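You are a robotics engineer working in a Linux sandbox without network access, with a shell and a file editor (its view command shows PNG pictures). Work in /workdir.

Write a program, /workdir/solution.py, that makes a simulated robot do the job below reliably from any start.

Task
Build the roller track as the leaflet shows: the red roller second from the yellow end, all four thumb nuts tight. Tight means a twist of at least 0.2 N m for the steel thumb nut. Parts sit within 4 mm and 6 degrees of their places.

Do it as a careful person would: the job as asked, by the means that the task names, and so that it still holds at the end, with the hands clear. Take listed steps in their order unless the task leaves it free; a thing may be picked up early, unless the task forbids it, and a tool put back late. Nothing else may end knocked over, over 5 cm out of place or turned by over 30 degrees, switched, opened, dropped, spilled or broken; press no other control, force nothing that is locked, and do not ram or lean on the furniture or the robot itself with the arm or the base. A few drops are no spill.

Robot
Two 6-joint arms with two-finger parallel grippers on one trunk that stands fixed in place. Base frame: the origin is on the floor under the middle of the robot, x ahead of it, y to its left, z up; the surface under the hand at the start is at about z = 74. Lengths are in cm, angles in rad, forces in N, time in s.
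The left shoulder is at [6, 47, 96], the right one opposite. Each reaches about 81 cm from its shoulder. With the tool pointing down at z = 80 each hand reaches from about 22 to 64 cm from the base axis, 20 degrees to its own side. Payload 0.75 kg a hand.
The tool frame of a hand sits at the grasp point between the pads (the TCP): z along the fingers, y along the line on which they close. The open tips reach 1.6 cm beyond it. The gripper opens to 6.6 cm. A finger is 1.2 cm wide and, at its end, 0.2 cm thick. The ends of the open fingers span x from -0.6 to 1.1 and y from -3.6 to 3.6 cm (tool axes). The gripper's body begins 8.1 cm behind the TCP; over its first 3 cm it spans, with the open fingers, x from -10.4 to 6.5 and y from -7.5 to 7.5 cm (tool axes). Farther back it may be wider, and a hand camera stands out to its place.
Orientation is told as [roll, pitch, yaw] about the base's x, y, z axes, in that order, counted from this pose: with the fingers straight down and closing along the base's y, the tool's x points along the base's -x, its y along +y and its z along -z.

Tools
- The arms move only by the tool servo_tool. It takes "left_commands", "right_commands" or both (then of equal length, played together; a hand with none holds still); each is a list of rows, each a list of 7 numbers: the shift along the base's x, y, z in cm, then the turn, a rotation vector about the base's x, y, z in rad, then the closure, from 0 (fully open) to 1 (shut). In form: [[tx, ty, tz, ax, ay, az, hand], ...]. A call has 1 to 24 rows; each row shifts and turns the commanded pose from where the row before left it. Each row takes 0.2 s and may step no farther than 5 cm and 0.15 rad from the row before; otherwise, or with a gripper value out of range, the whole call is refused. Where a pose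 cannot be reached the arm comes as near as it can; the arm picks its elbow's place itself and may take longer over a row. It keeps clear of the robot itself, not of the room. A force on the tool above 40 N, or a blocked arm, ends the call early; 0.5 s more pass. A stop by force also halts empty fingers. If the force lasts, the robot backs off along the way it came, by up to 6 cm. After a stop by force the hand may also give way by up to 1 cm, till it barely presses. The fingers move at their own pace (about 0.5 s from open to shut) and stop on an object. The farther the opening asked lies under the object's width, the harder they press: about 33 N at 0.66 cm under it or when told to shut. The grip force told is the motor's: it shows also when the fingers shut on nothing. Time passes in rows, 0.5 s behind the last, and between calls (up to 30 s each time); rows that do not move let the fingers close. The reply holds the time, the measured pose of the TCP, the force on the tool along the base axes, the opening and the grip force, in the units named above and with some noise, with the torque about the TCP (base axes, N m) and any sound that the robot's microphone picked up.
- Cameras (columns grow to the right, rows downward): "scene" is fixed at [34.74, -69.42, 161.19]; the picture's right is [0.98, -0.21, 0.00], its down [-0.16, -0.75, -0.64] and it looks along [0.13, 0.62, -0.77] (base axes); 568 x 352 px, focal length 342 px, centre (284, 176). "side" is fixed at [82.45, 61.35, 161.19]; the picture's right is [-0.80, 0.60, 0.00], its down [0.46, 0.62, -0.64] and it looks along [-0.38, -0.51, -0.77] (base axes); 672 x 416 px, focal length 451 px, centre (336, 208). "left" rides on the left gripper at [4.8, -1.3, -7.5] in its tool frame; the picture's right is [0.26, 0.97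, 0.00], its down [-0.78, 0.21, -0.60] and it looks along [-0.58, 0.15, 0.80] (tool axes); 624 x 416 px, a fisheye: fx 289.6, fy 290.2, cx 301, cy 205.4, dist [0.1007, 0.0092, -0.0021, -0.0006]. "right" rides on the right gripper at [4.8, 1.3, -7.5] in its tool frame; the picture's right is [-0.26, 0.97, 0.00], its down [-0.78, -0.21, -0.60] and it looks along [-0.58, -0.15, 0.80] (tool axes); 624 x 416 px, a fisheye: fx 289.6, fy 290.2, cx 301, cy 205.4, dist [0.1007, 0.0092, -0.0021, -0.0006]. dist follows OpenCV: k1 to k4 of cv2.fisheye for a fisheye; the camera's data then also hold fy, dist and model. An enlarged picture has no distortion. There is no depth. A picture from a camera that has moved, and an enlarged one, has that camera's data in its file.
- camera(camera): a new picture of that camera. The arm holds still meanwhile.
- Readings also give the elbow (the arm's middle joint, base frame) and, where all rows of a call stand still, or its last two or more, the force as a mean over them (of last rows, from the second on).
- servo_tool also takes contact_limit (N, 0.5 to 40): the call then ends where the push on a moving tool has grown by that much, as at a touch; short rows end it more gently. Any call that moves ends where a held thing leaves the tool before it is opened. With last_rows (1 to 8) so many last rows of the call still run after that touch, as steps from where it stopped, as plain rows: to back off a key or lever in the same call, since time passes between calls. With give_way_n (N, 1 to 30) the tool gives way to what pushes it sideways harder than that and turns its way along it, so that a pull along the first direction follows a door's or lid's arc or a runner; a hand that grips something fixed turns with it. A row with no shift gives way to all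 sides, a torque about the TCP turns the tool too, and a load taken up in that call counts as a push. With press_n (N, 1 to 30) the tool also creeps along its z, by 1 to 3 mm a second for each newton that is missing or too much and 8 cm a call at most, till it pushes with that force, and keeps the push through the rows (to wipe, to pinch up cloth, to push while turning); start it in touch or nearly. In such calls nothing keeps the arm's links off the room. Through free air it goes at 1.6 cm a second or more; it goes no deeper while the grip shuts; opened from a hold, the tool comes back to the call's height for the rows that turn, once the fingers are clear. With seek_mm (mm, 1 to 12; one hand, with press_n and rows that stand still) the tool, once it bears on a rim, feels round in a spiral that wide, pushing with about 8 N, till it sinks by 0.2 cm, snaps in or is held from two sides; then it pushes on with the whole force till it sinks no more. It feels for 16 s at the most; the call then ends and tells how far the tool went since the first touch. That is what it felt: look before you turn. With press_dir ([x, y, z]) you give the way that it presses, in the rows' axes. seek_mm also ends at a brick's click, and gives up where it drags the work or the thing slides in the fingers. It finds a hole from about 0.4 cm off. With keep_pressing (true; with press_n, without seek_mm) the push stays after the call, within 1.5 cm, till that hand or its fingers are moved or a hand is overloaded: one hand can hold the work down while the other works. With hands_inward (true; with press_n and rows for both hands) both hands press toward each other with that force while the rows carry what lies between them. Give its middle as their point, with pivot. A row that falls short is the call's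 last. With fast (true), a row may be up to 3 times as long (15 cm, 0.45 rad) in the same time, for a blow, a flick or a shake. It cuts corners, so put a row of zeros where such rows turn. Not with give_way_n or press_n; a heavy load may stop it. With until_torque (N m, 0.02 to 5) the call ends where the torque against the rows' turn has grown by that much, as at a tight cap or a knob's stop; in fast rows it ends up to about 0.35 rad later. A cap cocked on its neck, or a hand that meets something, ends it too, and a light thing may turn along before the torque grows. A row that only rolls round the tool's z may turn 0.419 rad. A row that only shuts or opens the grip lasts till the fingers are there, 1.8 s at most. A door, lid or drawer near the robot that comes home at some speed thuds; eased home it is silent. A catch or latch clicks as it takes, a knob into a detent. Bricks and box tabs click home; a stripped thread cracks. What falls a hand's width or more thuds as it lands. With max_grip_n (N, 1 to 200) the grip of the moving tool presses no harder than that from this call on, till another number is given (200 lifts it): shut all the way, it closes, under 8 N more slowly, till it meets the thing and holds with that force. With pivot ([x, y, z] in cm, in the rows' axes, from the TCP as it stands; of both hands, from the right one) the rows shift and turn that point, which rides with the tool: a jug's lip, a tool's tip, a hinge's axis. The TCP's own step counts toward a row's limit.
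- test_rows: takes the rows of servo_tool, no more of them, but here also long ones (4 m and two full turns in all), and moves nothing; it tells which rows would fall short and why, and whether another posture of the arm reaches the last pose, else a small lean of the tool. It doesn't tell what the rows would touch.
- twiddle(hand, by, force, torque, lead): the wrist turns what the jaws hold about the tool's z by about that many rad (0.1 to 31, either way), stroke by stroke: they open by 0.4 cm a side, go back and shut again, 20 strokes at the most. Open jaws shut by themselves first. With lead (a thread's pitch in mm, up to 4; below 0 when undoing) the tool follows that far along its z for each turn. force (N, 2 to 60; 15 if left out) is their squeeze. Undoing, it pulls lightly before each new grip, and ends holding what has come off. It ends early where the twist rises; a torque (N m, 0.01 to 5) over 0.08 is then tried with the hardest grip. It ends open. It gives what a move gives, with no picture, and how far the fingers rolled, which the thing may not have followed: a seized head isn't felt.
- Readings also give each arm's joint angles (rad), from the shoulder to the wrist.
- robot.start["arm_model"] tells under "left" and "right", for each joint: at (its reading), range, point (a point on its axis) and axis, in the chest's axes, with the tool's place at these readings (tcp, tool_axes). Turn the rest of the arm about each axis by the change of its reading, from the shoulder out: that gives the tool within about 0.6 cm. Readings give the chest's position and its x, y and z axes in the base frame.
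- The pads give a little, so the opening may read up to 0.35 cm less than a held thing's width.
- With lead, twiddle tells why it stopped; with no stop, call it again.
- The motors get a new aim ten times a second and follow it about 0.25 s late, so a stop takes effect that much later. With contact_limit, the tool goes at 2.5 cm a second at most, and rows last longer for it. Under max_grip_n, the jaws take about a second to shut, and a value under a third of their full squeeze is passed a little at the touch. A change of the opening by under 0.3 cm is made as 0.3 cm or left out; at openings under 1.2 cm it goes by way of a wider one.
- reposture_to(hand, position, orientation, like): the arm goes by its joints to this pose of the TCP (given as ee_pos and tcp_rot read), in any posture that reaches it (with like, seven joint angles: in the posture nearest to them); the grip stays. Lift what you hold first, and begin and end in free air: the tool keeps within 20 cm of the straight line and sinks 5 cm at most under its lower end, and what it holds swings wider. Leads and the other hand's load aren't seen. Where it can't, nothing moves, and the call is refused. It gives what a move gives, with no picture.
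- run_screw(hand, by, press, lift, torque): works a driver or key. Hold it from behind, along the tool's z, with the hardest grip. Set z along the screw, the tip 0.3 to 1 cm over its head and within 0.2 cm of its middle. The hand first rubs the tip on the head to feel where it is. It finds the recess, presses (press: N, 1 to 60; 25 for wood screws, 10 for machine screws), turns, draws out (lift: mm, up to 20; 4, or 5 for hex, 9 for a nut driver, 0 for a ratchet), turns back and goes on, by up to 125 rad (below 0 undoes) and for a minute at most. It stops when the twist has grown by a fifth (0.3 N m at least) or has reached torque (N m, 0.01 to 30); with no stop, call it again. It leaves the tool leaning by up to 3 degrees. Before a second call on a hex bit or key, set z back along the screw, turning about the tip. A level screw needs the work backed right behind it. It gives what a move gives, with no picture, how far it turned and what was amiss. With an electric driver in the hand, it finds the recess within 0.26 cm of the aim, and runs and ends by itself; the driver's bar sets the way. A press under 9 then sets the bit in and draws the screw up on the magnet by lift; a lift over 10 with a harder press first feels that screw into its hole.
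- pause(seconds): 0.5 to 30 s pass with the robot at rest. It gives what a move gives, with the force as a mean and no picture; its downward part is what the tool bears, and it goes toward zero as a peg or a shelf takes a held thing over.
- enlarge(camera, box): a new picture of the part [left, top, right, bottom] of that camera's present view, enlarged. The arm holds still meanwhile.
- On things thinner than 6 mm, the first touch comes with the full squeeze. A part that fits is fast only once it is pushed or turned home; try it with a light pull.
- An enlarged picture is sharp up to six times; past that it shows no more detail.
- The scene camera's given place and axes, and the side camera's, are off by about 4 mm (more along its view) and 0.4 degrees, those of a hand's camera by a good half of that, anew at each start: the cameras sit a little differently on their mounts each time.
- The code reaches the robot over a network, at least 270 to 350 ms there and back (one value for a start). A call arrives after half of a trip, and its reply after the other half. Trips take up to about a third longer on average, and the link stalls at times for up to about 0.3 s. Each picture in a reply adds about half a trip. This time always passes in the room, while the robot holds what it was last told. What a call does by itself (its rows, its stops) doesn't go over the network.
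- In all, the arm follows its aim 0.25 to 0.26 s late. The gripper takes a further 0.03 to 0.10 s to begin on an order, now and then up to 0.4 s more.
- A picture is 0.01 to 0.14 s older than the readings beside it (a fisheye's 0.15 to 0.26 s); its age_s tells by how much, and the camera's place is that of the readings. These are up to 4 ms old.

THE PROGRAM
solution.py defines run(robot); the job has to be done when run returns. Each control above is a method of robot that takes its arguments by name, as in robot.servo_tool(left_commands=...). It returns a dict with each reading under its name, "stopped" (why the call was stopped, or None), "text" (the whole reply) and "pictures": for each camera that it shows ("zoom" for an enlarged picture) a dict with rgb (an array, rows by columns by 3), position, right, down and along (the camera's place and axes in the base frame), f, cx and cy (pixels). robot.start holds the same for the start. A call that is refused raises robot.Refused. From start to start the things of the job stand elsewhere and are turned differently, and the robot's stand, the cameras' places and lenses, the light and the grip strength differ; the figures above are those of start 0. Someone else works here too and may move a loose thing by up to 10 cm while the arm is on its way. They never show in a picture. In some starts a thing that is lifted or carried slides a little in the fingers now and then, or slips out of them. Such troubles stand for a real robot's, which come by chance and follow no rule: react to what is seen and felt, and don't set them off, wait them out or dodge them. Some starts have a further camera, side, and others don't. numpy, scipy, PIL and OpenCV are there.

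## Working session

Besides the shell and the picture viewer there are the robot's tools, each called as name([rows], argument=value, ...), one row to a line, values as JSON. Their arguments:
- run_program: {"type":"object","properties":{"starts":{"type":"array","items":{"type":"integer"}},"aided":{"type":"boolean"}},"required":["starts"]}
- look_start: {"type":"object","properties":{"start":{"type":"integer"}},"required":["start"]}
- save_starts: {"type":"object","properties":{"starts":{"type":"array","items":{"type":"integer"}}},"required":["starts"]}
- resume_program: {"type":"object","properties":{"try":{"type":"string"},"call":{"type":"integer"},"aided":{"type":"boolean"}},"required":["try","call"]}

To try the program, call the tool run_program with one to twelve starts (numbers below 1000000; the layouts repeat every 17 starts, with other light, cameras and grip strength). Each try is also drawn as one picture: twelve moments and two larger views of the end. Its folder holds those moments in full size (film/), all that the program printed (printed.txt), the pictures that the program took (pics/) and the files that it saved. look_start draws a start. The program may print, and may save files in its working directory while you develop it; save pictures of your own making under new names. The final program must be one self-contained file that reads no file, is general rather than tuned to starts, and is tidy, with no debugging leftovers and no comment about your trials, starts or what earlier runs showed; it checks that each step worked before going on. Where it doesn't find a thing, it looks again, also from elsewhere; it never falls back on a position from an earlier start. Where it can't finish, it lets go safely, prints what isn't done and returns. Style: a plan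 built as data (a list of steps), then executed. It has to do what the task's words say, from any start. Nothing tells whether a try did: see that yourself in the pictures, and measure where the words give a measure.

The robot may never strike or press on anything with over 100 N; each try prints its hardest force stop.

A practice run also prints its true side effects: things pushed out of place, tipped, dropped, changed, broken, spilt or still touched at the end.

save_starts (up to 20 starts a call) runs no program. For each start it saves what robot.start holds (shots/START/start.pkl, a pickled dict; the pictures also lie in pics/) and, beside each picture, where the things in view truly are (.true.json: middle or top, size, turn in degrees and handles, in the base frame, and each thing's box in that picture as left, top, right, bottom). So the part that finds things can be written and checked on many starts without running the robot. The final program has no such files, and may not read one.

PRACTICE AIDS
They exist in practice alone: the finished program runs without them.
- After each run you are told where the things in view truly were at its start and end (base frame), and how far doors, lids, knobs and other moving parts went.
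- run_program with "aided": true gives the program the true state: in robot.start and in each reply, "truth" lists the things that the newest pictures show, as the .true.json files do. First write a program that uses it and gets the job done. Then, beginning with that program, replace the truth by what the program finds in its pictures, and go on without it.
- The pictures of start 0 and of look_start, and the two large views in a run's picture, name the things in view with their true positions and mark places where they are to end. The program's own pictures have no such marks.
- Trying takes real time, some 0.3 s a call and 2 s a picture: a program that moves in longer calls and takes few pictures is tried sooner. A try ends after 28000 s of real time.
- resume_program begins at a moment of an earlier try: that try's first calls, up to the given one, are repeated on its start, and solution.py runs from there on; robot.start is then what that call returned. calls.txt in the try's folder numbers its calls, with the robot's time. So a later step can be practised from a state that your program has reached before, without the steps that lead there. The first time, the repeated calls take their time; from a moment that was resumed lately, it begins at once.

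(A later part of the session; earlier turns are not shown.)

```bash
cd /workdir/dev; cat src/g_hands.py src/h_plan.py
```

```text
# ---------------------------------------------------------------- handling

STROKE = 2.7
TIGHT = 0.2
WRIST_FRICTION = 0.05
# Poses from the frame's middle (x, y, z, yaw) that show it well once it stands near.
NEAR_VIEWS = ((0, 10, 18, 0), (0, 18, 14, -1.57))


class Builder(Watcher):
    """The actions that the plan is made of. Each checks its own outcome and raises Trouble if it failed."""

    def hover(self, hand, tool, least):
        """Brings the open hand over a pose, clear of all things, and takes a picture from there."""
        arm, rise = self.rig.arms[hand], clear_rise(tool, least, self.bench.heights())
        self.park(self.rig.arms[OTHER[hand]])
        arm.order_opening(FULL_OPENING)
        arm.follow(arm.route(within_reach(hand, shifted(tool, rise * Z)), EMPTY_HEIGHT))
        return arm.look()

    def grip(self, arm, part, take):
        """Lowers the hand round a part and shuts it."""
        kind, held = part.kind, inverse(take) @ part.placed
        width = np.ptp(carry(held, kind.hull())[:, 1]) if kind.round_about is None else kind.size[1]
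        fingers = carry(take, hand_points(width + 1.3))
        cramped = np.any(cell_values(self.bench.heights(part), fingers) > fingers[:, 2] + 1.0)
        arm.open_to(min(width + (0.7 if cramped else 1.3), FULL_OPENING))
        for rise, tolerance in ((kind.size[2] / 2 - kind.tips + 1.5, 0.25), (0, 0.16)):
            arm.move(shifted(take, rise * Z))
            arm.settle(shifted(take, rise * Z), tolerance, tries=2)
        arm.open_to(0)
        report("   opening", "%.2f" % arm.opening, self.rig.reply[arm.hand + "_gripper_force"], 10 * (arm.tool - take)[:3, 3])
        if abs(arm.opening - kind.gripped - width + kind.size[1]) > 0.14:
            raise Trouble(f"the grip on the {kind.name} failed")
        part.held, part.holder, part.taken, part.opening = inverse(arm.tool) @ part.placed, arm, arm.tool, arm.opening
        part.held[1, 3] = 0

    def take(self, part, target, mounting=False):
        """Grips a part so that it can be left at the target; gives the arm and the tool's pose there."""
        kind, hold = part.kind, self.bench.best_hold(part, part.placed, target, mounting)
        if hold is None:
            raise Trouble(f"no hand can carry the {kind.name} there")
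        report("TAKE", kind.name, hold.hand, "%.2f" % hold.cost, part.placed[:3, 3], "to", target[:3, 3], "mounting" * mounting)
        picture, examined = self.hover(hold.hand, hold.take, 4.5), self.in_doubt(part)
        seen = self.see_part(picture, part, part.placed, 0.42, 0.6, 0.2)
        if seen is not None and (examined or self.stands_upright(picture, kind, seen)):
            arm, take = self.rig.arms[hold.hand], seen @ inverse(part.placed) @ hold.take
            part.placed = seen
            self.grip(arm, part, take)
            picture = self.look_at_held(arm, part)
            holes = self.holes_shown(picture, kind, inverse(self.calibration.mount(arm.hand)) @ part.held)
            if examined or kind is NUT or kind is RAIL and not mounting or holes > 0.2:
                return arm, hold.leave
            self.let_go(arm, part, 1.0)
        self.doubts.append(part.placed[:2, 3])
        raise Trouble(f"the {kind.name} does not lie as it did")

    def put_right(self, part):
        """Looks at a part from all sides, and turns it upright if it has tipped over."""
        for _ in range(6):
            lie = ON_END if part.kind is END_STOP and abs(part.placed[2, 0]) > 0.9 else self.examine(part)
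            if lie == UPRIGHT:
                return
            hold = lie and self.bench.turning_hold(part, lie)
            if hold is None:
                break
            self.turn_over(part, hold)
        raise Trouble(f"the {part.kind.name} cannot be set upright")

    def put_all_right(self):
        for part in self.bench.parts:
            if not part.mounted and self.in_doubt(part):
                self.put_right(part)

    def turn_over(self, part, hold):
        arm = self.rig.arms[hold.hand]
        report("TURN", part.kind.name, hold.hand, "%.2f" % hold.cost, hold.take[:3, 3], hold.take[:3, 2], hold.leave[:3, 3], hold.leave[:3, 2])
        self.hover(hold.hand, hold.take, 6.0)
        self.grip(arm, part, hold.take)
        self.carry_to(arm, part, shifted(hold.leave, CLEARANCE * Z))
        self.touch_down(arm, part, hold.leave)
        part.placed, part.held = arm.tool @ part.held, None
        arm.open_to(arm.opening + 0.9)
        arm.move(shifted(arm.tool, -3 * arm.tool[:3, 2]), 0.7)
        self.withdraw(arm, arm.opening)

    def withdraw(self, arm, opening):
        arm.open_to(opening)
        arm.move(within_reach(arm.hand, shifted(arm.tool, 4.5 * Z)))

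    def let_go(self, arm, part, gap):
        part.placed, part.held = part.kind.upright(arm.tool @ part.held), None
        self.withdraw(arm, part.kind.size[1] + gap)

    def look_at_held(self, arm, part):
        if abs(arm.opening - part.opening) > 0.5:
            raise Trouble(f"the {part.kind.name} has slipped out of the hand")
        picture = arm.look()
        self.see_held(picture, part)
        return picture

    def carry_to(self, arm, part, goal):
        tools = self.bench.low_way(arm, part, goal)
        report("   carry", len(tools), np.array([tool[2, 3] for tool in tools]))
        first, last = within_reach(arm.hand, tools[0]), within_reach(arm.hand, tools[-1])
        arm.follow(arm.line(arm.tool, first, 1.5) + arm.through(tools[1:]) + arm.line(last, goal, 1.5))

    def bring_over(self, arm, part, leave, rise):
        """Carries the held part to above its target, and measures there how it sits in the hand."""
        self.carry_to(arm, part, within_reach(arm.hand, shifted(leave, rise * Z)))
        return self.look_at_held(arm, part)

    @staticmethod
    def aim(part, target, leave):
        """The tool's pose, near the planned one, that puts the held part on its target."""
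        kind, now = part.kind, leave @ part.held
        if kind.round_about is None:
            wanted = max((target @ spin for spin, _ in kind.spins()), key=lambda placed: dot(placed[:3, 0], now[:3, 0]))
        else:
            mine, its = now[:3, kind.round_about], target[:3, kind.round_about]
            wanted = pose(target[:3, 3], rotation(np.cross(mine, its) * np.sign(dot(mine, its))) @ now[:3, :3])
        if np.linalg.norm(rotation_vector(wanted[:3, :3] @ now[:3, :3].T)) > 0.3:
            raise Trouble(f"the {kind.name} has swung too far in the hand")
        return wanted @ inverse(part.held)

    def touch_down(self, arm, part, goal):
        arm.move(shifted(goal, 0.6 * Z))
        for depth in (0.1, 0.3):
            arm.move(shifted(goal, -depth * Z), 0.7, touching=True)
            report("   lay", 10 * (arm.tool - goal)[:3, 3], arm.lead * 1000)
        if arm.tool[2, 3] > goal[2, 3] + 0.8:
            raise Trouble(f"something is in the way of the {part.kind.name}")
        arm.relax()

    def lay_down(self, arm, part, target, leave):
        self.bring_over(arm, part, leave, CLEARANCE + 0.3)
        self.touch_down(arm, part, self.aim(part, target, leave))
        self.let_go(arm, part, 1.0)

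    def transfer(self, part, target):
        """Takes a part from the table and lays it down elsewhere on it."""
        arm, leave = self.take(part, target)
        self.lay_down(arm, part, target, leave)
        arm.open_to(FULL_OPENING)
        laid = flat(*part.placed[:2, 3], heading(part.placed), target[2, 3])
        part.placed = self.see_part(arm.look(), part, laid, 0.42)
        if part.placed is None:
            raise Trouble(f"the {part.kind.name} does not lie where it was laid")

    def make_ready(self, part):
        """Lays a part where it is out of the frame's way, and where the hand that will mount it can take it."""
        for _ in range(4):
            now = self.bench.ready_cost(part, part.placed)
            cost, spot = self.bench.next_spot(part) if now > 1.5 else (np.inf, None)
            if cost >= now:
                break
            self.transfer(part, spot)
        if self.bench.ready_cost(part, part.placed) == np.inf:
            raise Trouble(f"the {part.kind.name} cannot be brought within reach")

    def lay_ready(self, kind):
        for part in sorted(self.bench.loose(kind), key=lambda part: part.placed[0, 3]):
            self.make_ready(part)

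    def wiggle(self, arm, goal, radius, turn):
        """Circles round a pose that lies below the touch, and turns to and fro."""
        path = []
        for share in np.linspace(0, 1, 17):
            angle, size = 2.5 * 2 * np.pi * share, min(1, 0.45 + share, 10 * (1 - share))
            offset = size * radius * np.array([np.cos(angle), np.sin(angle), 0])
            swung = pose(goal[:3, 3] + offset, rotation(size * turn * np.sin(angle / 1.25) * Z) @ goal[:3, :3])
            path.append(self.calibration.joints(arm.hand, swung))
        arm.follow(path, touching=True)

    def line_up(self, arm, part, leave):
        """Holds the part just above its seat."""
        kind, seat = part.kind, self.bench.seat_of(part)
        for _ in range(3):
            goal = self.aim(part, seat, leave)
            above = shifted(goal, (kind.entry + 0.4) * Z)
            arm.move(above)
            arm.settle(above, 0.11, kind.size[0] / 3, 5)
            self.look_at_held(arm, part)
            if np.linalg.norm((self.aim(part, seat, leave) - goal)[:3, 3]) < 0.15:
                break

    def height_over_seat(self, arm, part):
        """How far the higher end of the held part is seen to be above its seat."""
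        self.look_at_held(arm, part)
        placed = arm.tool @ part.held
        return placed[2, 3] + part.kind.span * abs(placed[2, 0]) - self.bench.seat_of(part)[2, 3]

    def press_in(self, arm, part, leave):
        """Lowers the held part onto its pins or into its slots; tells whether it has gone home."""
        kind, seat = part.kind, self.bench.seat_of(part)
        for depth, enough in ((kind.entry - 0.7, kind.entry - 0.26), (-0.15, 0.35))[kind is NUT:]:
            offset = depth * Z
            arm.move(shifted(self.aim(part, seat, leave), offset), 1.0, touching=True)
            for radius in (0.2, 0.28, 0.35, 0.42, None):
                height = self.height_over_seat(arm, part)
                report("   insert", kind.name, "%.1f" % depth, radius, round(height - max(depth, 0), 2), 10 * (arm.tool @ part.held - seat)[:2, 3], arm.lead * 1000)
                if height < enough:
                    break
                if radius is None:
                    return False
                # A soft arm that presses down also slides outward, so the circle is shifted against that.
                goal = self.aim(part, seat, leave)
                offset = offset + np.clip((goal - arm.tool)[:3, 3], -0.25, 0.25) * (1, 1, 0)
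                self.wiggle(arm, shifted(goal, offset), radius, radius / 10)
                self.calibration.loosen_frame(0.04, 0.002)
        arm.relax()
        return True

    def set_in(self, arm, part, leave):
        kind = part.kind
        rise = 5.3 if kind is NUT else kind.entry + 2.0
        for _ in range(3):
            if not self.check_frame(self.bring_over(arm, part, leave, rise)):
                arm.move(within_reach(arm.hand, shifted(leave, (rise + 3) * Z + 6 * leave[:3, 0])))
                self.check_frame(self.look_at_held(arm, part))
            self.line_up(arm, part, leave)
            self.unsure = part
            if self.press_in(arm, part, leave):
                return self.let_go(arm, part, 0.7)
        raise Trouble(f"the {kind.name} does not go in")

    def check_seated(self, pictures, part):
        if not self.is_seated(pictures, part):
            self.unsure, part.mounted, part.tight = part, False, False
            raise Trouble(f"the {part.kind.name} is not in its place")

    def mount(self, part):
        self.make_ready(part)
        arm, leave = self.take(part, self.bench.seat_of(part), mounting=True)
        self.set_in(arm, part, leave)
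        part.mounted = True
        arm.open_to(FULL_OPENING)
        picture = arm.look()
        self.calibration.loosen_frame(0.03, 0.002)
        self.check_frame(picture)
        self.check_seated([picture], part)

    def straddle(self, arm, part, clearance, behind=0.0):
        """Sets the upright fingers round a nut on its stud, with their tips this far above the rail."""
        axes = rotation(np.cross(arm.tool[:3, 2], -Z)) @ arm.tool[:3, :3]
        place = carry(self.calibration.frame(), np.r_[part.seat[:2, 3], RAIL_TOP + clearance + FINGERTIP])
        goal = pose(place - behind * axes[:, 0], axes)
        report("   straddle", 10 * (arm.tool - goal)[:3, 3])
        if np.linalg.norm((arm.tool - goal)[:3, 3] * (1, 1, 0.7)) > 0.17:
            arm.move(goal)
            arm.settle(goal, 0.13, 1.0)
            arm.relax()

    def wind_back(self, arm, angle):
        """Lifts the hand off the nut and turns it to a wrist angle."""
        self.withdraw(arm, 4.2)
        arm.fix_command()
        arm.roll(angle)

    def run_down(self, arm, part):
        """Spins a nut down, stroke by stroke, until it meets the rail."""
        self.wind_back(arm, -STROKE)
        for _ in range(10):
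            self.straddle(arm, part, 0.6)
            arm.order_opening(0)
            stopped = arm.roll(STROKE, 0.245, until_torque=0.1)
            report("   stroke", stopped, "%.2f %.2f" % (arm.joints[5], arm.opening), self.rig.reply[arm.hand + "_ft_torque"])
            if stopped or abs(arm.opening - NUT.gripped) > 0.3:
                return
            arm.order_opening(4.2)
            arm.roll(-STROKE)

    def snug(self, arm, part):
        """Turns a nut on in short steps; gives the twist that it bore."""
        self.wind_back(arm, -0.5)
        self.straddle(arm, part, 0.35, 0.15)
        arm.order_opening(0)
        twists = [0.0]
        for angle in -0.5 + 0.06 * np.arange(1, 13):
            if arm.roll(angle, rest=3) or abs(arm.opening - NUT.gripped) > 0.14:
                break
            twists.append(self.rig.reply[arm.hand + "_ft_torque"][2] - WRIST_FRICTION)
            if min(twists[-2:]) > 1.3 * TIGHT:
                break
        report("   snug", [round(each, 2) for each in twists], self.rig.reply[arm.hand + "_gripper_force"], arm.opening)
        return max(map(min, zip(twists, twists[1:])), default=0.0)

    def tighten(self, part):
        seat = self.bench.seat_of(part)
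        hold = self.bench.best_hold(part, seat, seat, mounting=True)
        if hold is None:
            raise Trouble("no hand reaches the thumb nut")
        arm, twist = self.rig.arms[hold.hand], 0.0
        self.check_frame(self.hover(hold.hand, hold.take, 4.5))
        for margin in (1.2, 1.15, 1.1, 1.0):
            if twist < TIGHT / 2:
                self.run_down(arm, part)
            twist = max(twist, self.snug(arm, part))
            if twist >= margin * TIGHT:
                break
        self.withdraw(arm, 4.2)
        if twist < TIGHT:
            raise Trouble("the thumb nut does not get tight")
        part.tight = True
        arm.open_to(FULL_OPENING)
        picture = arm.look()
        self.check_frame(picture)
        self.check_seated([picture], part)

    def wall_grip(self, hand):
        """The tool's pose, in the frame's axes, that pinches the near wall on this hand's side."""
        frame, heights, points = self.calibration.frame(), self.bench.heights(), hand_points(3.8)
        end, near = np.sign(frame[1, 0]) * SIDE[hand], -np.sign(frame[0, 1])
        pinch = pose((STUD_X * end, 8.65 * near, WALL_TOP - 1.4), rotation(np.pi / 2 * (1 + end) * Z))
        options = [pinch @ pose(axes=rotation(tilt * Y) @ ONTO) for tilt in np.arange(0, -0.7, -0.1)]
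        return min(options, key=lambda grip: self.bench.tool_cost(hand, frame @ grip, heights, points) + 3 * grip[2, 2])

    def slide_frame(self, grips):
        """Slides the gripped frame along its way."""
        frame = self.calibration.frame()
        for place in self.bench.way[1:]:
            start, count = frame, int(np.linalg.norm((place - frame)[:2, 3]) / 4) + 1
            for share in np.linspace(0, 1, count + 1)[1:]:
                frame = between(start, place, share)
                self.calibration.put_frame(frame, 0.4, 0.02)
                paths = {arm: [arm.joints] + arm.line(arm.tool, frame @ grip, 1.0) for arm, grip in grips.items()}
                self.rig.play({arm: np.add(path, arm.lead) for arm, path in paths.items()}, touching=True)
                if any(np.linalg.norm((arm.tool - frame @ grip)[:3, 3]) > 2 for arm, grip in grips.items()):
                    raise Trouble("the frame does not follow")

    def draw_frame(self):
        """Pinches the frame's near wall with both hands and draws it to the front of the table."""
        bench, arms = self.bench, self.rig.arms.values()
        self.survey()
        if any(bench.in_lane(part, part.placed) for part in bench.parts if not part.mounted) \
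                or np.linalg.norm((self.calibration.frame() - bench.way[0])[:2, 3]) > 1.5:
            raise Trouble("the frame's way is not free")
        grips = {arm: self.wall_grip(arm.hand) for arm in arms}
        for arm in arms:
            arm.order_opening(3.8)
            arm.follow(arm.route(within_reach(arm.hand, shifted(self.calibration.frame() @ grips[arm], 7 * Z)), 90))
            self.check_frame(arm.look())
        frame = self.calibration.frame()
        for rise in (3.9, 3.9, 0, 0):
            self.rig.move({arm: shifted(frame @ grips[arm], rise * Z) for arm in arms}, 2.0)
        try:
            for arm in arms:
                arm.open_to(0)
            if any(abs(arm.opening - 2.25) > 0.3 for arm in arms):
                raise Trouble("the grip on the frame failed")
            self.slide_frame({arm: inverse(frame) @ arm.tool for arm in arms})
        finally:
            self.rig.play({arm: arm.commands([arm.joints]) for arm in arms})
            for arm in arms:
                arm.open_to(4.2)
            self.rig.move({arm: within_reach(arm.hand, shifted(arm.tool, 9 * Z)) for arm in arms}, 2.5)
        bench.lane[:] = 0
        if sum(self.check_frame(picture) for picture in self.frame_views(NEAR_VIEWS)) < 2 or not bench.frame_is_near():
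            raise Trouble("the frame has not come near enough")

    def inspect(self):
        """Looks at the finished track from both sides."""
        pictures = list(self.frame_views(NEAR_VIEWS + ((-6, 6, 16, 0),)))
        for picture in pictures:
            self.check_frame(picture)
        for part in self.bench.parts:
            self.check_seated(pictures, part)

    def free_hands(self):
        """Lays down what is still held where it was taken from, and moves both hands out of the way."""
        for part in self.bench.parts:
            if part.held is not None:
                arm = part.holder
                self.doubts.append((arm.tool @ part.held)[:2, 3])
                try:
                    if abs(arm.opening - part.opening) < 0.5:
                        self.carry_to(arm, part, within_reach(arm.hand, shifted(part.taken, (CLEARANCE + 1) * Z)))
                        self.touch_down(arm, part, part.taken)
                finally:
                    part.held = None
        for arm in self.rig.arms.values():
            if arm.tool[2, 3] < EMPTY_HEIGHT + 3:
                self.withdraw(arm, min(max(arm.opening, 2.4) + 1.0, FULL_OPENING))
            arm.order_opening(FULL_OPENING)
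        for arm in self.rig.arms.values():
            self.park(arm)


# ---------------------------------------------------------------- the plan

TRIES_PER_STEP = 7


@dataclass(eq=False)
class Step:
    """One thing to do. A step is passed over while `done` holds."""
    title: str
    action: Callable
    done: Callable = lambda: False


def build_plan(builder):
    bench = builder.bench
    plan = [Step("find the frame and the parts", builder.survey),
            Step("set upright what has tipped over", builder.put_all_right),
            Step("find a way for the frame", bench.plan_drag, bench.frame_is_near)]
    plan += [Step(f"lay each {kind.name} ready", partial(builder.lay_ready, kind), bench.frame_is_near)
             for kind in (RAIL, END_STOP, ENTRY_BLOCK, NUT, RED_ROLLER, PLAIN_ROLLER)]
    plan += [Step("draw the frame nearer", builder.draw_frame, bench.frame_is_near)]
    for kind in LEAFLET:
        for number, part in enumerate((part for part in bench.parts if part.kind is kind), 1):
            name = f"{kind.name} {number}"
            plan.append(Step(f"mount {name}", partial(builder.mount, part), partial(getattr, part, "mounted")))
            if kind is NUT:
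                plan.append(Step(f"tighten {name}", partial(builder.tighten, part), partial(getattr, part, "tight")))
    return plan + [Step("check the track", builder.inspect)]


def work_through(plan):
    """Does the steps that are not done yet; gives the one that failed, or None."""
    for step in plan:
        if not step.done():
            try:
                report("STEP", step.title)
                step.action()
            except Trouble as trouble:
                print(f"{step.title}: {trouble}")
                report("TROUBLE", step.title, trouble)
                return step
    return None


def execute(plan, builder):
    """After a failed step the hands are freed and the plan is taken up from the top, with a fresh look."""
    failures = Counter()
    while True:
        failed = work_through(plan)
        for _ in range(2):
            if work_through([Step("free the hands", builder.free_hands)]) is None:
                break
        failures[failed] += 1
        if failed is None or failures[failed] == TRIES_PER_STEP:
            return failed


def run(robot):
    builder = Builder(robot)
    plan = build_plan(builder)
    failed = execute(plan, builder)
    if failed is None:
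        print("The roller track is built, and its four thumb nuts are tight.")
    else:
        print("Not done: " + "; ".join(step.title for step in plan[plan.index(failed):] if not step.done()))
```

```bash
cd /workdir/dev; cat src/a_head.py src/b_shapes.py; cat z9.py; cat t10.py t11.py
```

```text
"""Builds the roller track of the leaflet with two soft arms.

Every part is found, gripped and set in by fitting its known shape to the pictures of the hand cameras.
The far side of the frame lies beyond the reach of an upright hand, so the rails are first laid aside,
parts are passed to the hand that needs them, and the frame is drawn to the front of the table.
Lengths are in cm, angles in rad, and a pose is a 4 x 4 matrix.
"""
import itertools
from collections import Counter
from copy import copy
from dataclasses import dataclass
from functools import partial
from typing import Callable

import cv2
import numpy as np
from scipy.spatial.transform import Rotation

cv2.setNumThreads(1)

TABLE = 74.0
HANDS = ("left", "right")
SIDE = {"left": 1.0, "right": -1.0}
OTHER = {"left": "right", "right": "left"}
FULL_OPENING = 6.6
FINGERTIP = 1.75
FINGERTIP_CORNERS = np.array([(0.9, 0, 1.75), (-0.35, 0, 1.85)])
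PAD = np.array([0.2, 0, FINGERTIP - 0.5])
X, Y, Z = np.eye(3)
# The axes of a tool that points down: in the base's axes, and in those of a body that it grips.
DOWN, ONTO = np.diag([-1.0, 1.0, -1.0]), np.diag([1.0, -1.0, -1.0])


# ---------------------------------------------------------------- poses

def rotation(vector):
    return cv2.Rodrigues(np.asarray(vector, float))[0]


def rotation_vector(matrix):
    return Rotation.from_matrix(matrix).as_rotvec()


def pose(position=(0, 0, 0), axes=None):
    result = np.eye(4)
    result[:3, 3] = position
    if axes is not None:
        result[:3, :3] = axes
    return result


def flat(x, y, yaw, z=TABLE):
    return pose((x, y, z), rotation(yaw * Z))


def heading(placed):
    return np.arctan2(placed[1, 0], placed[0, 0])


def inverse(placed):
    return pose(-placed[:3, :3].T @ placed[:3, 3], placed[:3, :3].T)


def carry(placed, points):
    return points @ placed[:3, :3].T + placed[:3, 3]


def shifted(placed, shift):
    return pose(shift) @ placed


def from_twist(twist):
    return pose(twist[:3], rotation(twist[3:]))


def to_twist(placed):
    return np.r_[placed[:3, 3], rotation_vector(placed[:3, :3])]


def wrapped(angle):
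    return (angle + np.pi) % (2 * np.pi) - np.pi


def between(start, end, share):
    return start @ from_twist(share * to_twist(inverse(start) @ end))


def adjoint(placed):
    axes, result = placed[:3, :3], np.zeros((6, 6))
    result[:3, :3] = result[3:, 3:] = axes
    result[:3, 3:] = np.cross(placed[:3, 3], axes.T).T
    return result


def spread(shifts, turns, pivot=np.eye(4)):
    """The covariance of a body's pose, in its own axes, that may shift along and turn about the pivot's axes."""
    root = adjoint(pivot) * np.r_[np.broadcast_to(shifts, 3), np.broadcast_to(turns, 3)]
    return root @ root.T


def unit(vector):
    return vector / np.maximum(np.linalg.norm(vector, axis=-1, keepdims=True), 1e-9)


def dot(first, second):
    return np.sum(first * second, axis=-1)


# ---------------------------------------------------------------- shapes

# A cue weighs the relative change of red, green and blue that tells a face from what lies beside it.
ANY = (0, 0, 0)
LIGHT = (0.33, 0.34, 0.33)
METAL = (-0.5, 0, 1.5)
YELLOW = (0.5, 0.5, -1)
BLUE = (-1, 0, 1)
RED = (1, -1, 0)
DARK = (-1, 0, 0)


class Shape:
    """Points on the edges of a body, its round rods, and boxes that hide what lies behind it."""

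    def __init__(self):
        self.edges = np.zeros((0, 6, 3))
        self.holes = []
        self.rods = []
        self.boxes = []

    def add(self, points, along, face, side, cue, inner_cue):
        """Edge points between two faces: `cue` holds where they lie on the outline, `inner_cue` elsewhere."""
        fields = [np.broadcast_to(field, points.shape) for field in (points, along, face, side, cue, inner_cue)]
        self.edges = np.concatenate([self.edges, np.stack(fields, axis=1)])

    def line(self, start, end, face, side, cue, inner_cue=None, gap=0.35):
        start, end = np.array(start, float), np.array(end, float)
        count = max(1, round(np.linalg.norm(end - start) / gap) - 1)
        points = np.linspace(start, end, count + 2)[1:-1]
        self.add(points, unit(end - start), face, side, cue, cue if inner_cue is None else inner_cue)

    def ring(self, centre, axis, radius, kind, cue, inner_cue=None, count=16):
        """A circle: the "rim" of an end face, a "hole" or a "spot" in a face, or a "band" round a rod."""
        angles = np.arange(count)[:, None] * 2 * np.pi / count
        first = np.cross(axis, X if abs(axis[0]) < 0.9 else Y)
        out = np.cos(angles) * first + np.sin(angles) * np.cross(axis, first)
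        face, side = {"rim": (axis, out), "hole": (axis, axis - 0.01 * out), "spot": (axis, axis + 0.01 * out),
                      "band": (out, out + 0.01 * axis)}[kind]
        if kind == "hole":
            self.holes += range(len(self.edges), len(self.edges) + count)
        self.add(centre + radius * out, np.cross(axis, out), face, unit(side), cue,
                 cue if inner_cue is None else inner_cue)

    def rod(self, start, end, radius, cue=ANY, gap=0.3):
        start, end = np.array(start, float), np.array(end, float)
        count = max(3, round(np.linalg.norm(end - start) / gap))
        self.rods.append((np.linspace(start, end, count), unit(end - start), radius, np.array(cue, float)))

    def top(self, low, high, cue, inner_cue=None, ends=True):
        (x0, y0), (x1, y1, z) = low[:2], high
        for y, side in ((y0, -Y), (y1, Y)):
            self.line((x0, y, z), (x1, y, z), Z, side, cue, inner_cue)
        for x, side in ((x0, -X), (x1, X)) if ends else ():
            self.line((x, y0, z), (x, y1, z), Z, side, cue, inner_cue, gap=0.25)

    def include(self, other, placed, edges=True):
        """Adds another shape that stands square to this one."""
        turn = placed[:3, :3].T
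        self.boxes += [np.sort(carry(placed, np.array(box, float)), axis=0) for box in other.boxes]
        if edges:
            moved = other.edges.copy()
            moved[:, 0] = carry(placed, moved[:, 0])
            moved[:, 1:4] = moved[:, 1:4] @ turn
            self.edges = np.concatenate([self.edges, moved])
            self.rods += [(carry(placed, points), axis @ turn, radius, cue) for points, axis, radius, cue in other.rods]
        return self

    def hides(self, points, eye):
        hidden = np.zeros(len(points), bool)
        rays = eye - points
        rays = np.where(np.abs(rays) < 1e-9, 1e-9, rays)
        for low, high in self.boxes:
            first, second = (np.add(low, 0.03) - points) / rays, (np.subtract(high, 0.03) - points) / rays
            enters, leaves = np.minimum(first, second).max(axis=1), np.maximum(first, second).min(axis=1)
            hidden |= (leaves > np.maximum(enters, 0)) & (enters < 1)
        return hidden

    def seen_from(self, eye):
        """The edge points in view, with their directions, the way off their face, and their cues."""
        points, along, face, side, cue, inner_cue = self.edges.transpose(1, 0, 2)
        sight = unit(eye - points)
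        face_seen, side_seen = dot(sight, face) > 0.02, dot(sight, side) > 0.02
        blend = dot(face, side)[:, None]
        off = unit(np.where(face_seen[:, None], side - blend * face, face - blend * side))
        cue = np.where((face_seen & side_seen)[:, None], inner_cue, cue)
        found = [np.stack([points, along, off, cue], axis=1)[face_seen | side_seen]]
        found[0] = found[0][~self.hides(found[0][:, 0], eye)]
        for middle, axis, radius, cue in self.rods:
            toward = eye - middle[0] - axis * dot(eye - middle[0], axis)
            lean = min(radius / np.linalg.norm(toward), 0.99)
            for sign in (-1, 1):
                off = lean * unit(toward) + sign * np.sqrt(1 - lean ** 2) * np.cross(axis, unit(toward))
                rows = np.stack(np.broadcast_arrays(middle + radius * off, axis, off, cue), axis=1)
                found.append(rows if radius > 1 and len(self.boxes) < 3 else rows[~self.hides(rows[:, 0], eye)])
        return np.concatenate(found).transpose(1, 0, 2)


# The frame's x runs toward its yellow end, and its z up from the table.
FRAME_LENGTH, FRAME_OUTER, FRAME_INNER, WALL_TOP = 17.0, 9.8, 7.5, 4.8
SLOTS = (12.5, 7.5, 2.5, -2.5, -7.5, -12.5)
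SLOT_FLOOR, AXLE_RADIUS = 3.8, 0.35
STUD_X, STUD_Y, STUD_TOP = 10.0, 8.7, 8.1
BAR_X, BAR_TOP, PIN_Y, PIN_TOP = 15.8, 3.0, 4.0, 5.2
# The boxes of the frame that have the colour of a part.
FRAME_COLOURS = {"yellow": [((BAR_X - 1.4, -FRAME_INNER, 0), (BAR_X + 1.4, FRAME_INNER, BAR_TOP))],
                 "dark": [((-BAR_X - 1.4, -FRAME_INNER, 0), (-BAR_X + 1.4, FRAME_INNER, BAR_TOP))],
                 "light": [((-FRAME_LENGTH, y - 1.3, 0), (FRAME_LENGTH, y + 1.3, WALL_TOP)) for y in (-STUD_Y, STUD_Y)]}


def stud_shape(foot):
    shape = Shape()
    shape.rod((0, 0, foot + 0.25), (0, 0, STUD_TOP - 0.15), 0.3, gap=0.15 if foot > WALL_TOP else 0.3)
    shape.ring(STUD_TOP * Z, Z, 0.228, "spot", ANY, count=10)
    return shape


def frame_shape():
    shape = Shape()
    bounds = np.r_[-FRAME_LENGTH - 0.635, sorted(SLOTS), FRAME_LENGTH + 0.635]
    for y0, y1 in ((-FRAME_OUTER, -FRAME_INNER), (FRAME_INNER, FRAME_OUTER)):
        shape.boxes.append(((-FRAME_LENGTH, y0, 0), (FRAME_LENGTH, y1, SLOT_FLOOR)))
        for start, end in zip(bounds[:-1] + 0.635, bounds[1:] - 0.635):
            shape.top((start, y0), (end, y1, WALL_TOP), METAL)
            shape.boxes.append(((start, y0, 0), (end, y1, WALL_TOP)))
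        for x in SLOTS:
            for y, side in ((y0, -Y), (y1, Y)):
                shape.line((x - 0.435, y, SLOT_FLOOR), (x + 0.435, y, SLOT_FLOOR), Z, side, METAL, gap=0.25)
        for x in (-STUD_X, STUD_X):
            shape.include(stud_shape(WALL_TOP), pose((x, np.sign(y0) * STUD_Y, 0)))
    for x, cue, inner_cue in ((BAR_X, YELLOW, LIGHT), (-BAR_X, DARK, ANY)):
        shape.boxes.append(((x - 1.2, -FRAME_INNER, 0), (x + 1.2, FRAME_INNER, BAR_TOP)))
        for side in (-X, X):
            middle = np.array([x, 0, BAR_TOP]) + 1.19 * side
            shape.line(middle - FRAME_INNER * Y, middle + FRAME_INNER * Y, Z, side, cue, inner_cue)
        for y in (-PIN_Y, PIN_Y):
            shape.rod((x, y, BAR_TOP + 0.5), (x, y, PIN_TOP - 0.2), 0.4, METAL)
            shape.ring(np.array([x, y, PIN_TOP]), Z, 0.25, "spot", LIGHT, count=10)
    return shape


def bar_shape(size, hole_x, hole_radius, cue):
    """A bar along x with two upright holes."""
    shape = Shape()
    x, y, z = np.divide(size, 2)
    shape.boxes.append(((-x, -y, -z), (x, y, z)))
    shape.top((-x, -y), (x, y, z), cue, ANY if cue == DARK else LIGHT)
    for sign in (-1, 1):
        shape.ring(np.array([sign * hole_x, 0, z]), Z, hole_radius, "hole", LIGHT)
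        shape.line((-x, sign * y, -z), (x, sign * y, -z), sign * Y, -Z, cue, gap=0.9)
        shape.line((sign * x, -y, -z), (sign * x, y, -z), sign * X, -Z, cue, gap=0.6)
        for other in (-1, 1):
            shape.line((sign * x, other * y, -z), (sign * x, other * y, z), sign * X, other * Y, cue, ANY, gap=0.5)
    return shape


def roller_shape(cue):
    """A roller along x."""
    shape = Shape()
    shape.rod(-6.4 * X, 6.4 * X, 1.5, cue)
    shape.boxes += [((-7.1, -1.37, -0.6), (7.1, 1.37, 0.6)), ((-7.1, -1.05, -1.05), (7.1, 1.05, 1.05))]
    for side in (-X, X):
        shape.ring(6.6 * side, side, 1.5, "band", LIGHT if cue == ANY else RED, count=40)
        shape.rod(7.4 * side, 8.25 * side, AXLE_RADIUS, gap=0.2)
    return shape


def nut_face():
    shape = Shape()
    shape.ring(0.71 * Z, Z, 1.17, "rim", ANY, count=56)
    shape.ring(0.71 * Z, Z, 0.3, "hole", LIGHT, count=24)
    return shape


def nut_shape():
    """A knurled disc on a collar."""
    shape = nut_face()
    shape.rod(-0.1 * Z, 0.55 * Z, 1.19)
    shape.ring(-0.21 * Z, -Z, 1.17, "rim", ANY, count=24)
    shape.ring(-0.71 * Z, -Z, 0.78, "rim", ANY, count=32)
    shape.ring(-0.71 * Z, -Z, 0.35, "hole", LIGHT, count=24)
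    for angle in np.radians((22, 45, 68)):
        x, y = np.cos(angle), np.sin(angle)
        shape.boxes += [((-radius * x, -radius * y, low), (radius * x, radius * y, high))
                        for radius, low, high in ((1.17, -0.21, 0.71), (0.78, -0.71, 0))]
    return shape


# Ways to lie on the table, as rotation vectors.
UPRIGHT, ON_SIDE, ON_END, FLIPPED = (0, 0, 0), (np.pi / 2, 0, 0), (0, -np.pi / 2, 0), (0, np.pi, 0)


@dataclass(eq=False)
class Kind:
    """A sort of part. Its origin is in its middle, and the fingers close along its y."""
    name: str
    size: tuple
    shape: Shape
    colour: str
    offset: float       # how far off its middle it is gripped, so that the camera sees an end or a hole
    tips: float         # how high above its middle the fingertips end
    gripped: float      # what the opening reads while it is held
    entry: float        # how far it sinks after it first meets the frame
    span: float         # how far off its middle it meets the frame
    righting: dict      # the ways it can lie tipped, each with the way to lay it down so that it gets nearer to upright
    round_about: int = None

    def hull(self):
        """Points on the part's surface that are the first to touch something."""
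        if self.round_about == 2:
            return np.array([(radius * np.cos(angle), radius * np.sin(angle), z) for angle in np.arange(8) * np.pi / 4
                             for radius, z in ((1.22, 0.71), (1.22, -0.21), (0.8, -0.71))])
        corners = itertools.product(np.linspace(-0.5, 0.5, int(self.size[0])), (-0.5, 0.5), (-0.5, 0.5))
        return np.array(list(corners)) * self.size

    def tipped(self, x, y, yaw, lie):
        """The part's pose when it touches the table in this way."""
        axes = rotation(yaw * Z) @ rotation(lie)
        return pose((x, y, TABLE - np.min(self.hull() @ axes[2])), axes)

    def grip(self, tilt, offset):
        """The tool's pose in the part's axes."""
        tool = pose(axes=rotation(tilt * Y) @ ONTO)
        lowest = carry(tool, FINGERTIP_CORNERS)[:, 2].min()
        return shifted(tool, (offset - carry(tool, PAD)[0], 0, self.tips - lowest))

    def tipped_grips(self, lie):
        """The tool's poses, in the part's axes, that grip it while it lies tipped, each with its cost."""
        placed, grips, upended = self.tipped(0, 0, 0, lie), [], ON_END in (lie, self.righting.get(lie))
        tilts = {0.5: 0.01, 0.65: 0, 0.8: 0.01} if self is NUT or upended else {0: 0, 0.25: 0.4, 0.5: 1.5}
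        for spin, sign, tilt in itertools.product((0, np.pi), (-1, 1), tilts):
            tool = flat(0, 0, spin, placed[2, 3]) @ self.grip(sign * tilt, self.offset)
            tool = shifted(tool, 0.25 * (self is NUT) * placed[:3, 2] + upended * (3.5 * placed[:3, 0] - Z))
            tool = shifted(tool, max(0, TABLE + 0.25 - carry(tool, FINGERTIP_CORNERS)[:, 2].min()) * Z)
            grips.append((inverse(placed) @ tool, tilts[tilt]))
        return grips

    def spins(self):
        """The turns that leave the part as it is, each with the lean that it gives the hand."""
        if self.round_about == 2:
            return [(pose(axes=rotation(yaw * Z)), 0.0) for yaw in np.arange(12) * np.pi / 6]
        rolls = np.linspace(-0.36, 0.36, 9) if self.round_about == 0 else [0.0]
        return [(pose(axes=rotation(yaw * Z) @ rotation(roll * X)), abs(roll)) for yaw in (0, np.pi) for roll in rolls]

    def upright(self, placed):
        """The same place, told with the part's z as near to up as its roundness allows."""
        if self.round_about != 0:
            return placed
        across = unit(np.cross(Z, placed[:3, 0]))
        return pose(placed[:3, 3], np.stack([placed[:3, 0], across, np.cross(placed[:3, 0], across)], axis=1))


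def bar_kind(name, size, hole_x, hole_radius, cue, colour, offset, bite, entry):
    shape = bar_shape(size, hole_x, hole_radius, cue)
    righting = {ON_SIDE: (0.57, 0, 0)} if size[2] < 3 else {ON_SIDE: ON_END, ON_END: UPRIGHT}
    return Kind(name, size, shape, colour, offset, size[2] / 2 - bite, 2.13, entry, hole_x, righting)


def roller_kind(name, cue, colour):
    shape = roller_shape(cue)
    return Kind(name, (16.8, 3, 3), shape, colour, 3.0, -0.6, 2.87, 1.0, 8.0, {}, round_about=0)


RAIL = bar_kind("rail", (34, 2.2, 2.2), STUD_X, 0.36, BLUE, "blue", 6.2, 1.5, STUD_TOP - WALL_TOP)
END_STOP = bar_kind("end stop", (12, 2.2, 4.6), PIN_Y, 0.45, YELLOW, "yellow", 0.4, 2.1, PIN_TOP - BAR_TOP)
ENTRY_BLOCK = bar_kind("entry block", (12, 2.2, 2.6), PIN_Y, 0.46, DARK, "dark", 0.4, 1.3, PIN_TOP - BAR_TOP)
RED_ROLLER = roller_kind("red roller", RED, "red")
PLAIN_ROLLER = roller_kind("plain roller", ANY, "light")
NUT = Kind("thumb nut", (2.4, 2.4, 1.42), nut_shape(), "grey", 0.0, -0.5, 2.36, 0.6, 0.0,
           {(0, 0.87, 0): UPRIGHT, (0, np.pi / 2, 0): (0, 0.22, 0), FLIPPED: (0, 1.79, 0)}, round_about=2)

# The leaflet: each sort of part with its seats in the frame's axes, in the order of the steps.
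AXLE_HEIGHT, RAIL_TOP, THREAD = SLOT_FLOOR + AXLE_RADIUS, WALL_TOP + 2.2, 0.6
LEAFLET = {
    RED_ROLLER: [flat(SLOTS[1], 0, np.pi / 2, AXLE_HEIGHT)],
    PLAIN_ROLLER: [flat(x, 0, np.pi / 2, AXLE_HEIGHT) for x in SLOTS if x != SLOTS[1]],
    END_STOP: [flat(BAR_X, 0, np.pi / 2, BAR_TOP + 2.3)],
    ENTRY_BLOCK: [flat(-BAR_X, 0, np.pi / 2, BAR_TOP + 1.3)],
    RAIL: [flat(0, y, 0, WALL_TOP + 1.1) for y in (-STUD_Y, STUD_Y)],
    NUT: [flat(x, y, 0, RAIL_TOP + 0.71) for x in (-STUD_X, STUD_X) for y in (-STUD_Y, STUD_Y)],
}
from fk import *
import ld,zlib
from v import looks
def pics(run,calls=None):
    out=[]
    for m in looks(run):
        if calls is None or m['call'] in calls:
            s=dict(m['shot']); s['rgb']=cv2.imdecode(s['rgb'],1); p=Picture(s); p.mask_fingers(m['mount'],m['opening'],0.03); p.hand,p.joints,p.fits=m['hand'],m['joints'],[]; p.cam=m['camera']; p.m=m; out.append(p)
    return out
def roundness(p,height,r0,r1,soft,res=0.125):
    G=np.stack(np.meshgrid(np.arange(520)*res,np.arange(1152)*res,indexing='ij'),-1)+CORNER
    pts=carry(inverse(p.cam),np.dstack([G,np.full(G.shape[:2],height)])); px=p.project(pts)
    w=np.float32(p.shows(px)*((p.cam[2,3]-height)/np.linalg.norm(pts,axis=-1))**POW)
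    im=cv2.GaussianBlur(np.log(p.sample(px)+12),(0,0),0.7)
    g=cv2.Sobel(im,-1,0,1,scale=.25)+1j*cv2.Sobel(im,-1,1,0,scale=.25)
    t=(g*g).mean(2); t=t/(np.abs(t)+soft**2)*(w>0)
    o=np.arange(-14,15)*res; k=o[:,None]+1j*o; m=(abs(k)>r0)&(abs(k)<r1); k=m*(k/np.maximum(abs(k),1e-6))**2/m.sum()
    s=cv2.filter2D(np.float32(t.real),-1,np.float32(k.real))+cv2.filter2D(np.float32(t.imag),-1,np.float32(k.imag))
    return s*w,w
if __name__=='__main__':
  T=[((38.5,20.1),75.1),((37.1,-8.3),79.7),((51.8,-25.8),76.2)]
  ims=[]
  for name,P in (('survey',pics('037_start2002',range(70,95))),('two',pics('037_start2002',range(70,125))),('close',pics('037_start2002',range(40,66)))):
   for POW in (4,10):
    for r0,r1,soft in ((0.2,1.4,.04),(0.9,1.4,.04),(0.2,1.4,.08),(0.9,1.4,.08),(0.9,1.4,.02)):
      out=[]
      for (x,y),h in T:
        s,w=np.sum([roundness(p,h,r0,r1,soft) for p in P],0); s=s/(w+1e-3)
        i,j=int((x-14)*8),int((y+72)*8); mine=s[i-4:i+5,j-4:j+5].max()
        win=s[max(i-96,0):i+97,j-96:j+97]; pk=(win==cv2.dilate(win,np.ones((15,15))))
        out.append('%.2f rank %d next %.2f'%(mine,np.sum(win[pk]>mine),np.max(win[pk&(win!=mine)])))
        if POW==4 and (r0,soft)==(0.9,.04): ims.append(cv2.resize((np.clip(win*2,0,1)*255).astype(np.uint8),(386,386)))
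      print(name,POW,r0,r1,soft,out)
  cv2.imwrite('/tmp/v.png',np.vstack([np.hstack(ims[i:i+3]) for i in (0,3,6)]))
def resync(b):
    b.rig.reply=b.rig.robot.start
    for a in b.rig.arms.values(): a.command,a.lead=a.joints,np.zeros(6)
_play=Rig.play
def play2(self,commands,touching=False):
    want={a:a.command+j[-1]-j[0] for a,j in commands.items()}
    try: _play(self,commands,touching)
    finally:
        for a,w in want.items():
            if np.abs(w-a.joints).max()>0.06: report('   LAG',a.hand,np.round(w*100).astype(int),np.round((w-a.joints)*100).astype(int),self.reply[a.hand+'_joint angles'],10*to_twist(inverse(forward(a.hand,w))@forward(a.hand,a.joints)))
Rig.play=play2
def setup2002(b):
    resync(b); b.calibration.put_frame(flat(38.8,1.8,-np.pi/2),0.4,0.01); b.bench.lane[:]=0
    for p in b.bench.parts:
        if p.kind is not NUT: p.mounted=True
        elif np.linalg.norm(b.bench.seat_of(p)[:2,3]-(30.1,11.8))<2: p.mounted=p.tight=True
    nuts=b.bench.loose(NUT)
    for p,xy in zip(nuts,((38.5,20.1),(40.6,-23.2),(53.3,-39.0))): p.placed=flat(*xy,0,TABLE+.71)
    for pic in b.frame_views(NEAR_VIEWS): b.see_frame(pic)
    return nuts
def drop(b,part,x,y):
    z=cell_values(cv2.dilate(b.bench.heights(part),np.ones((9,9))),np.array([x,y]))+.71
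    arm,leave=b.take(part,flat(x,y,0,z+1))
    b.carry_to(arm,part,shifted(leave,0.8*Z)); arm.open_to(3.5); part.placed=arm.tool@part.held; part.held=None
    b.doubts.append(part.placed[:2,3]); b.free_hands()
```

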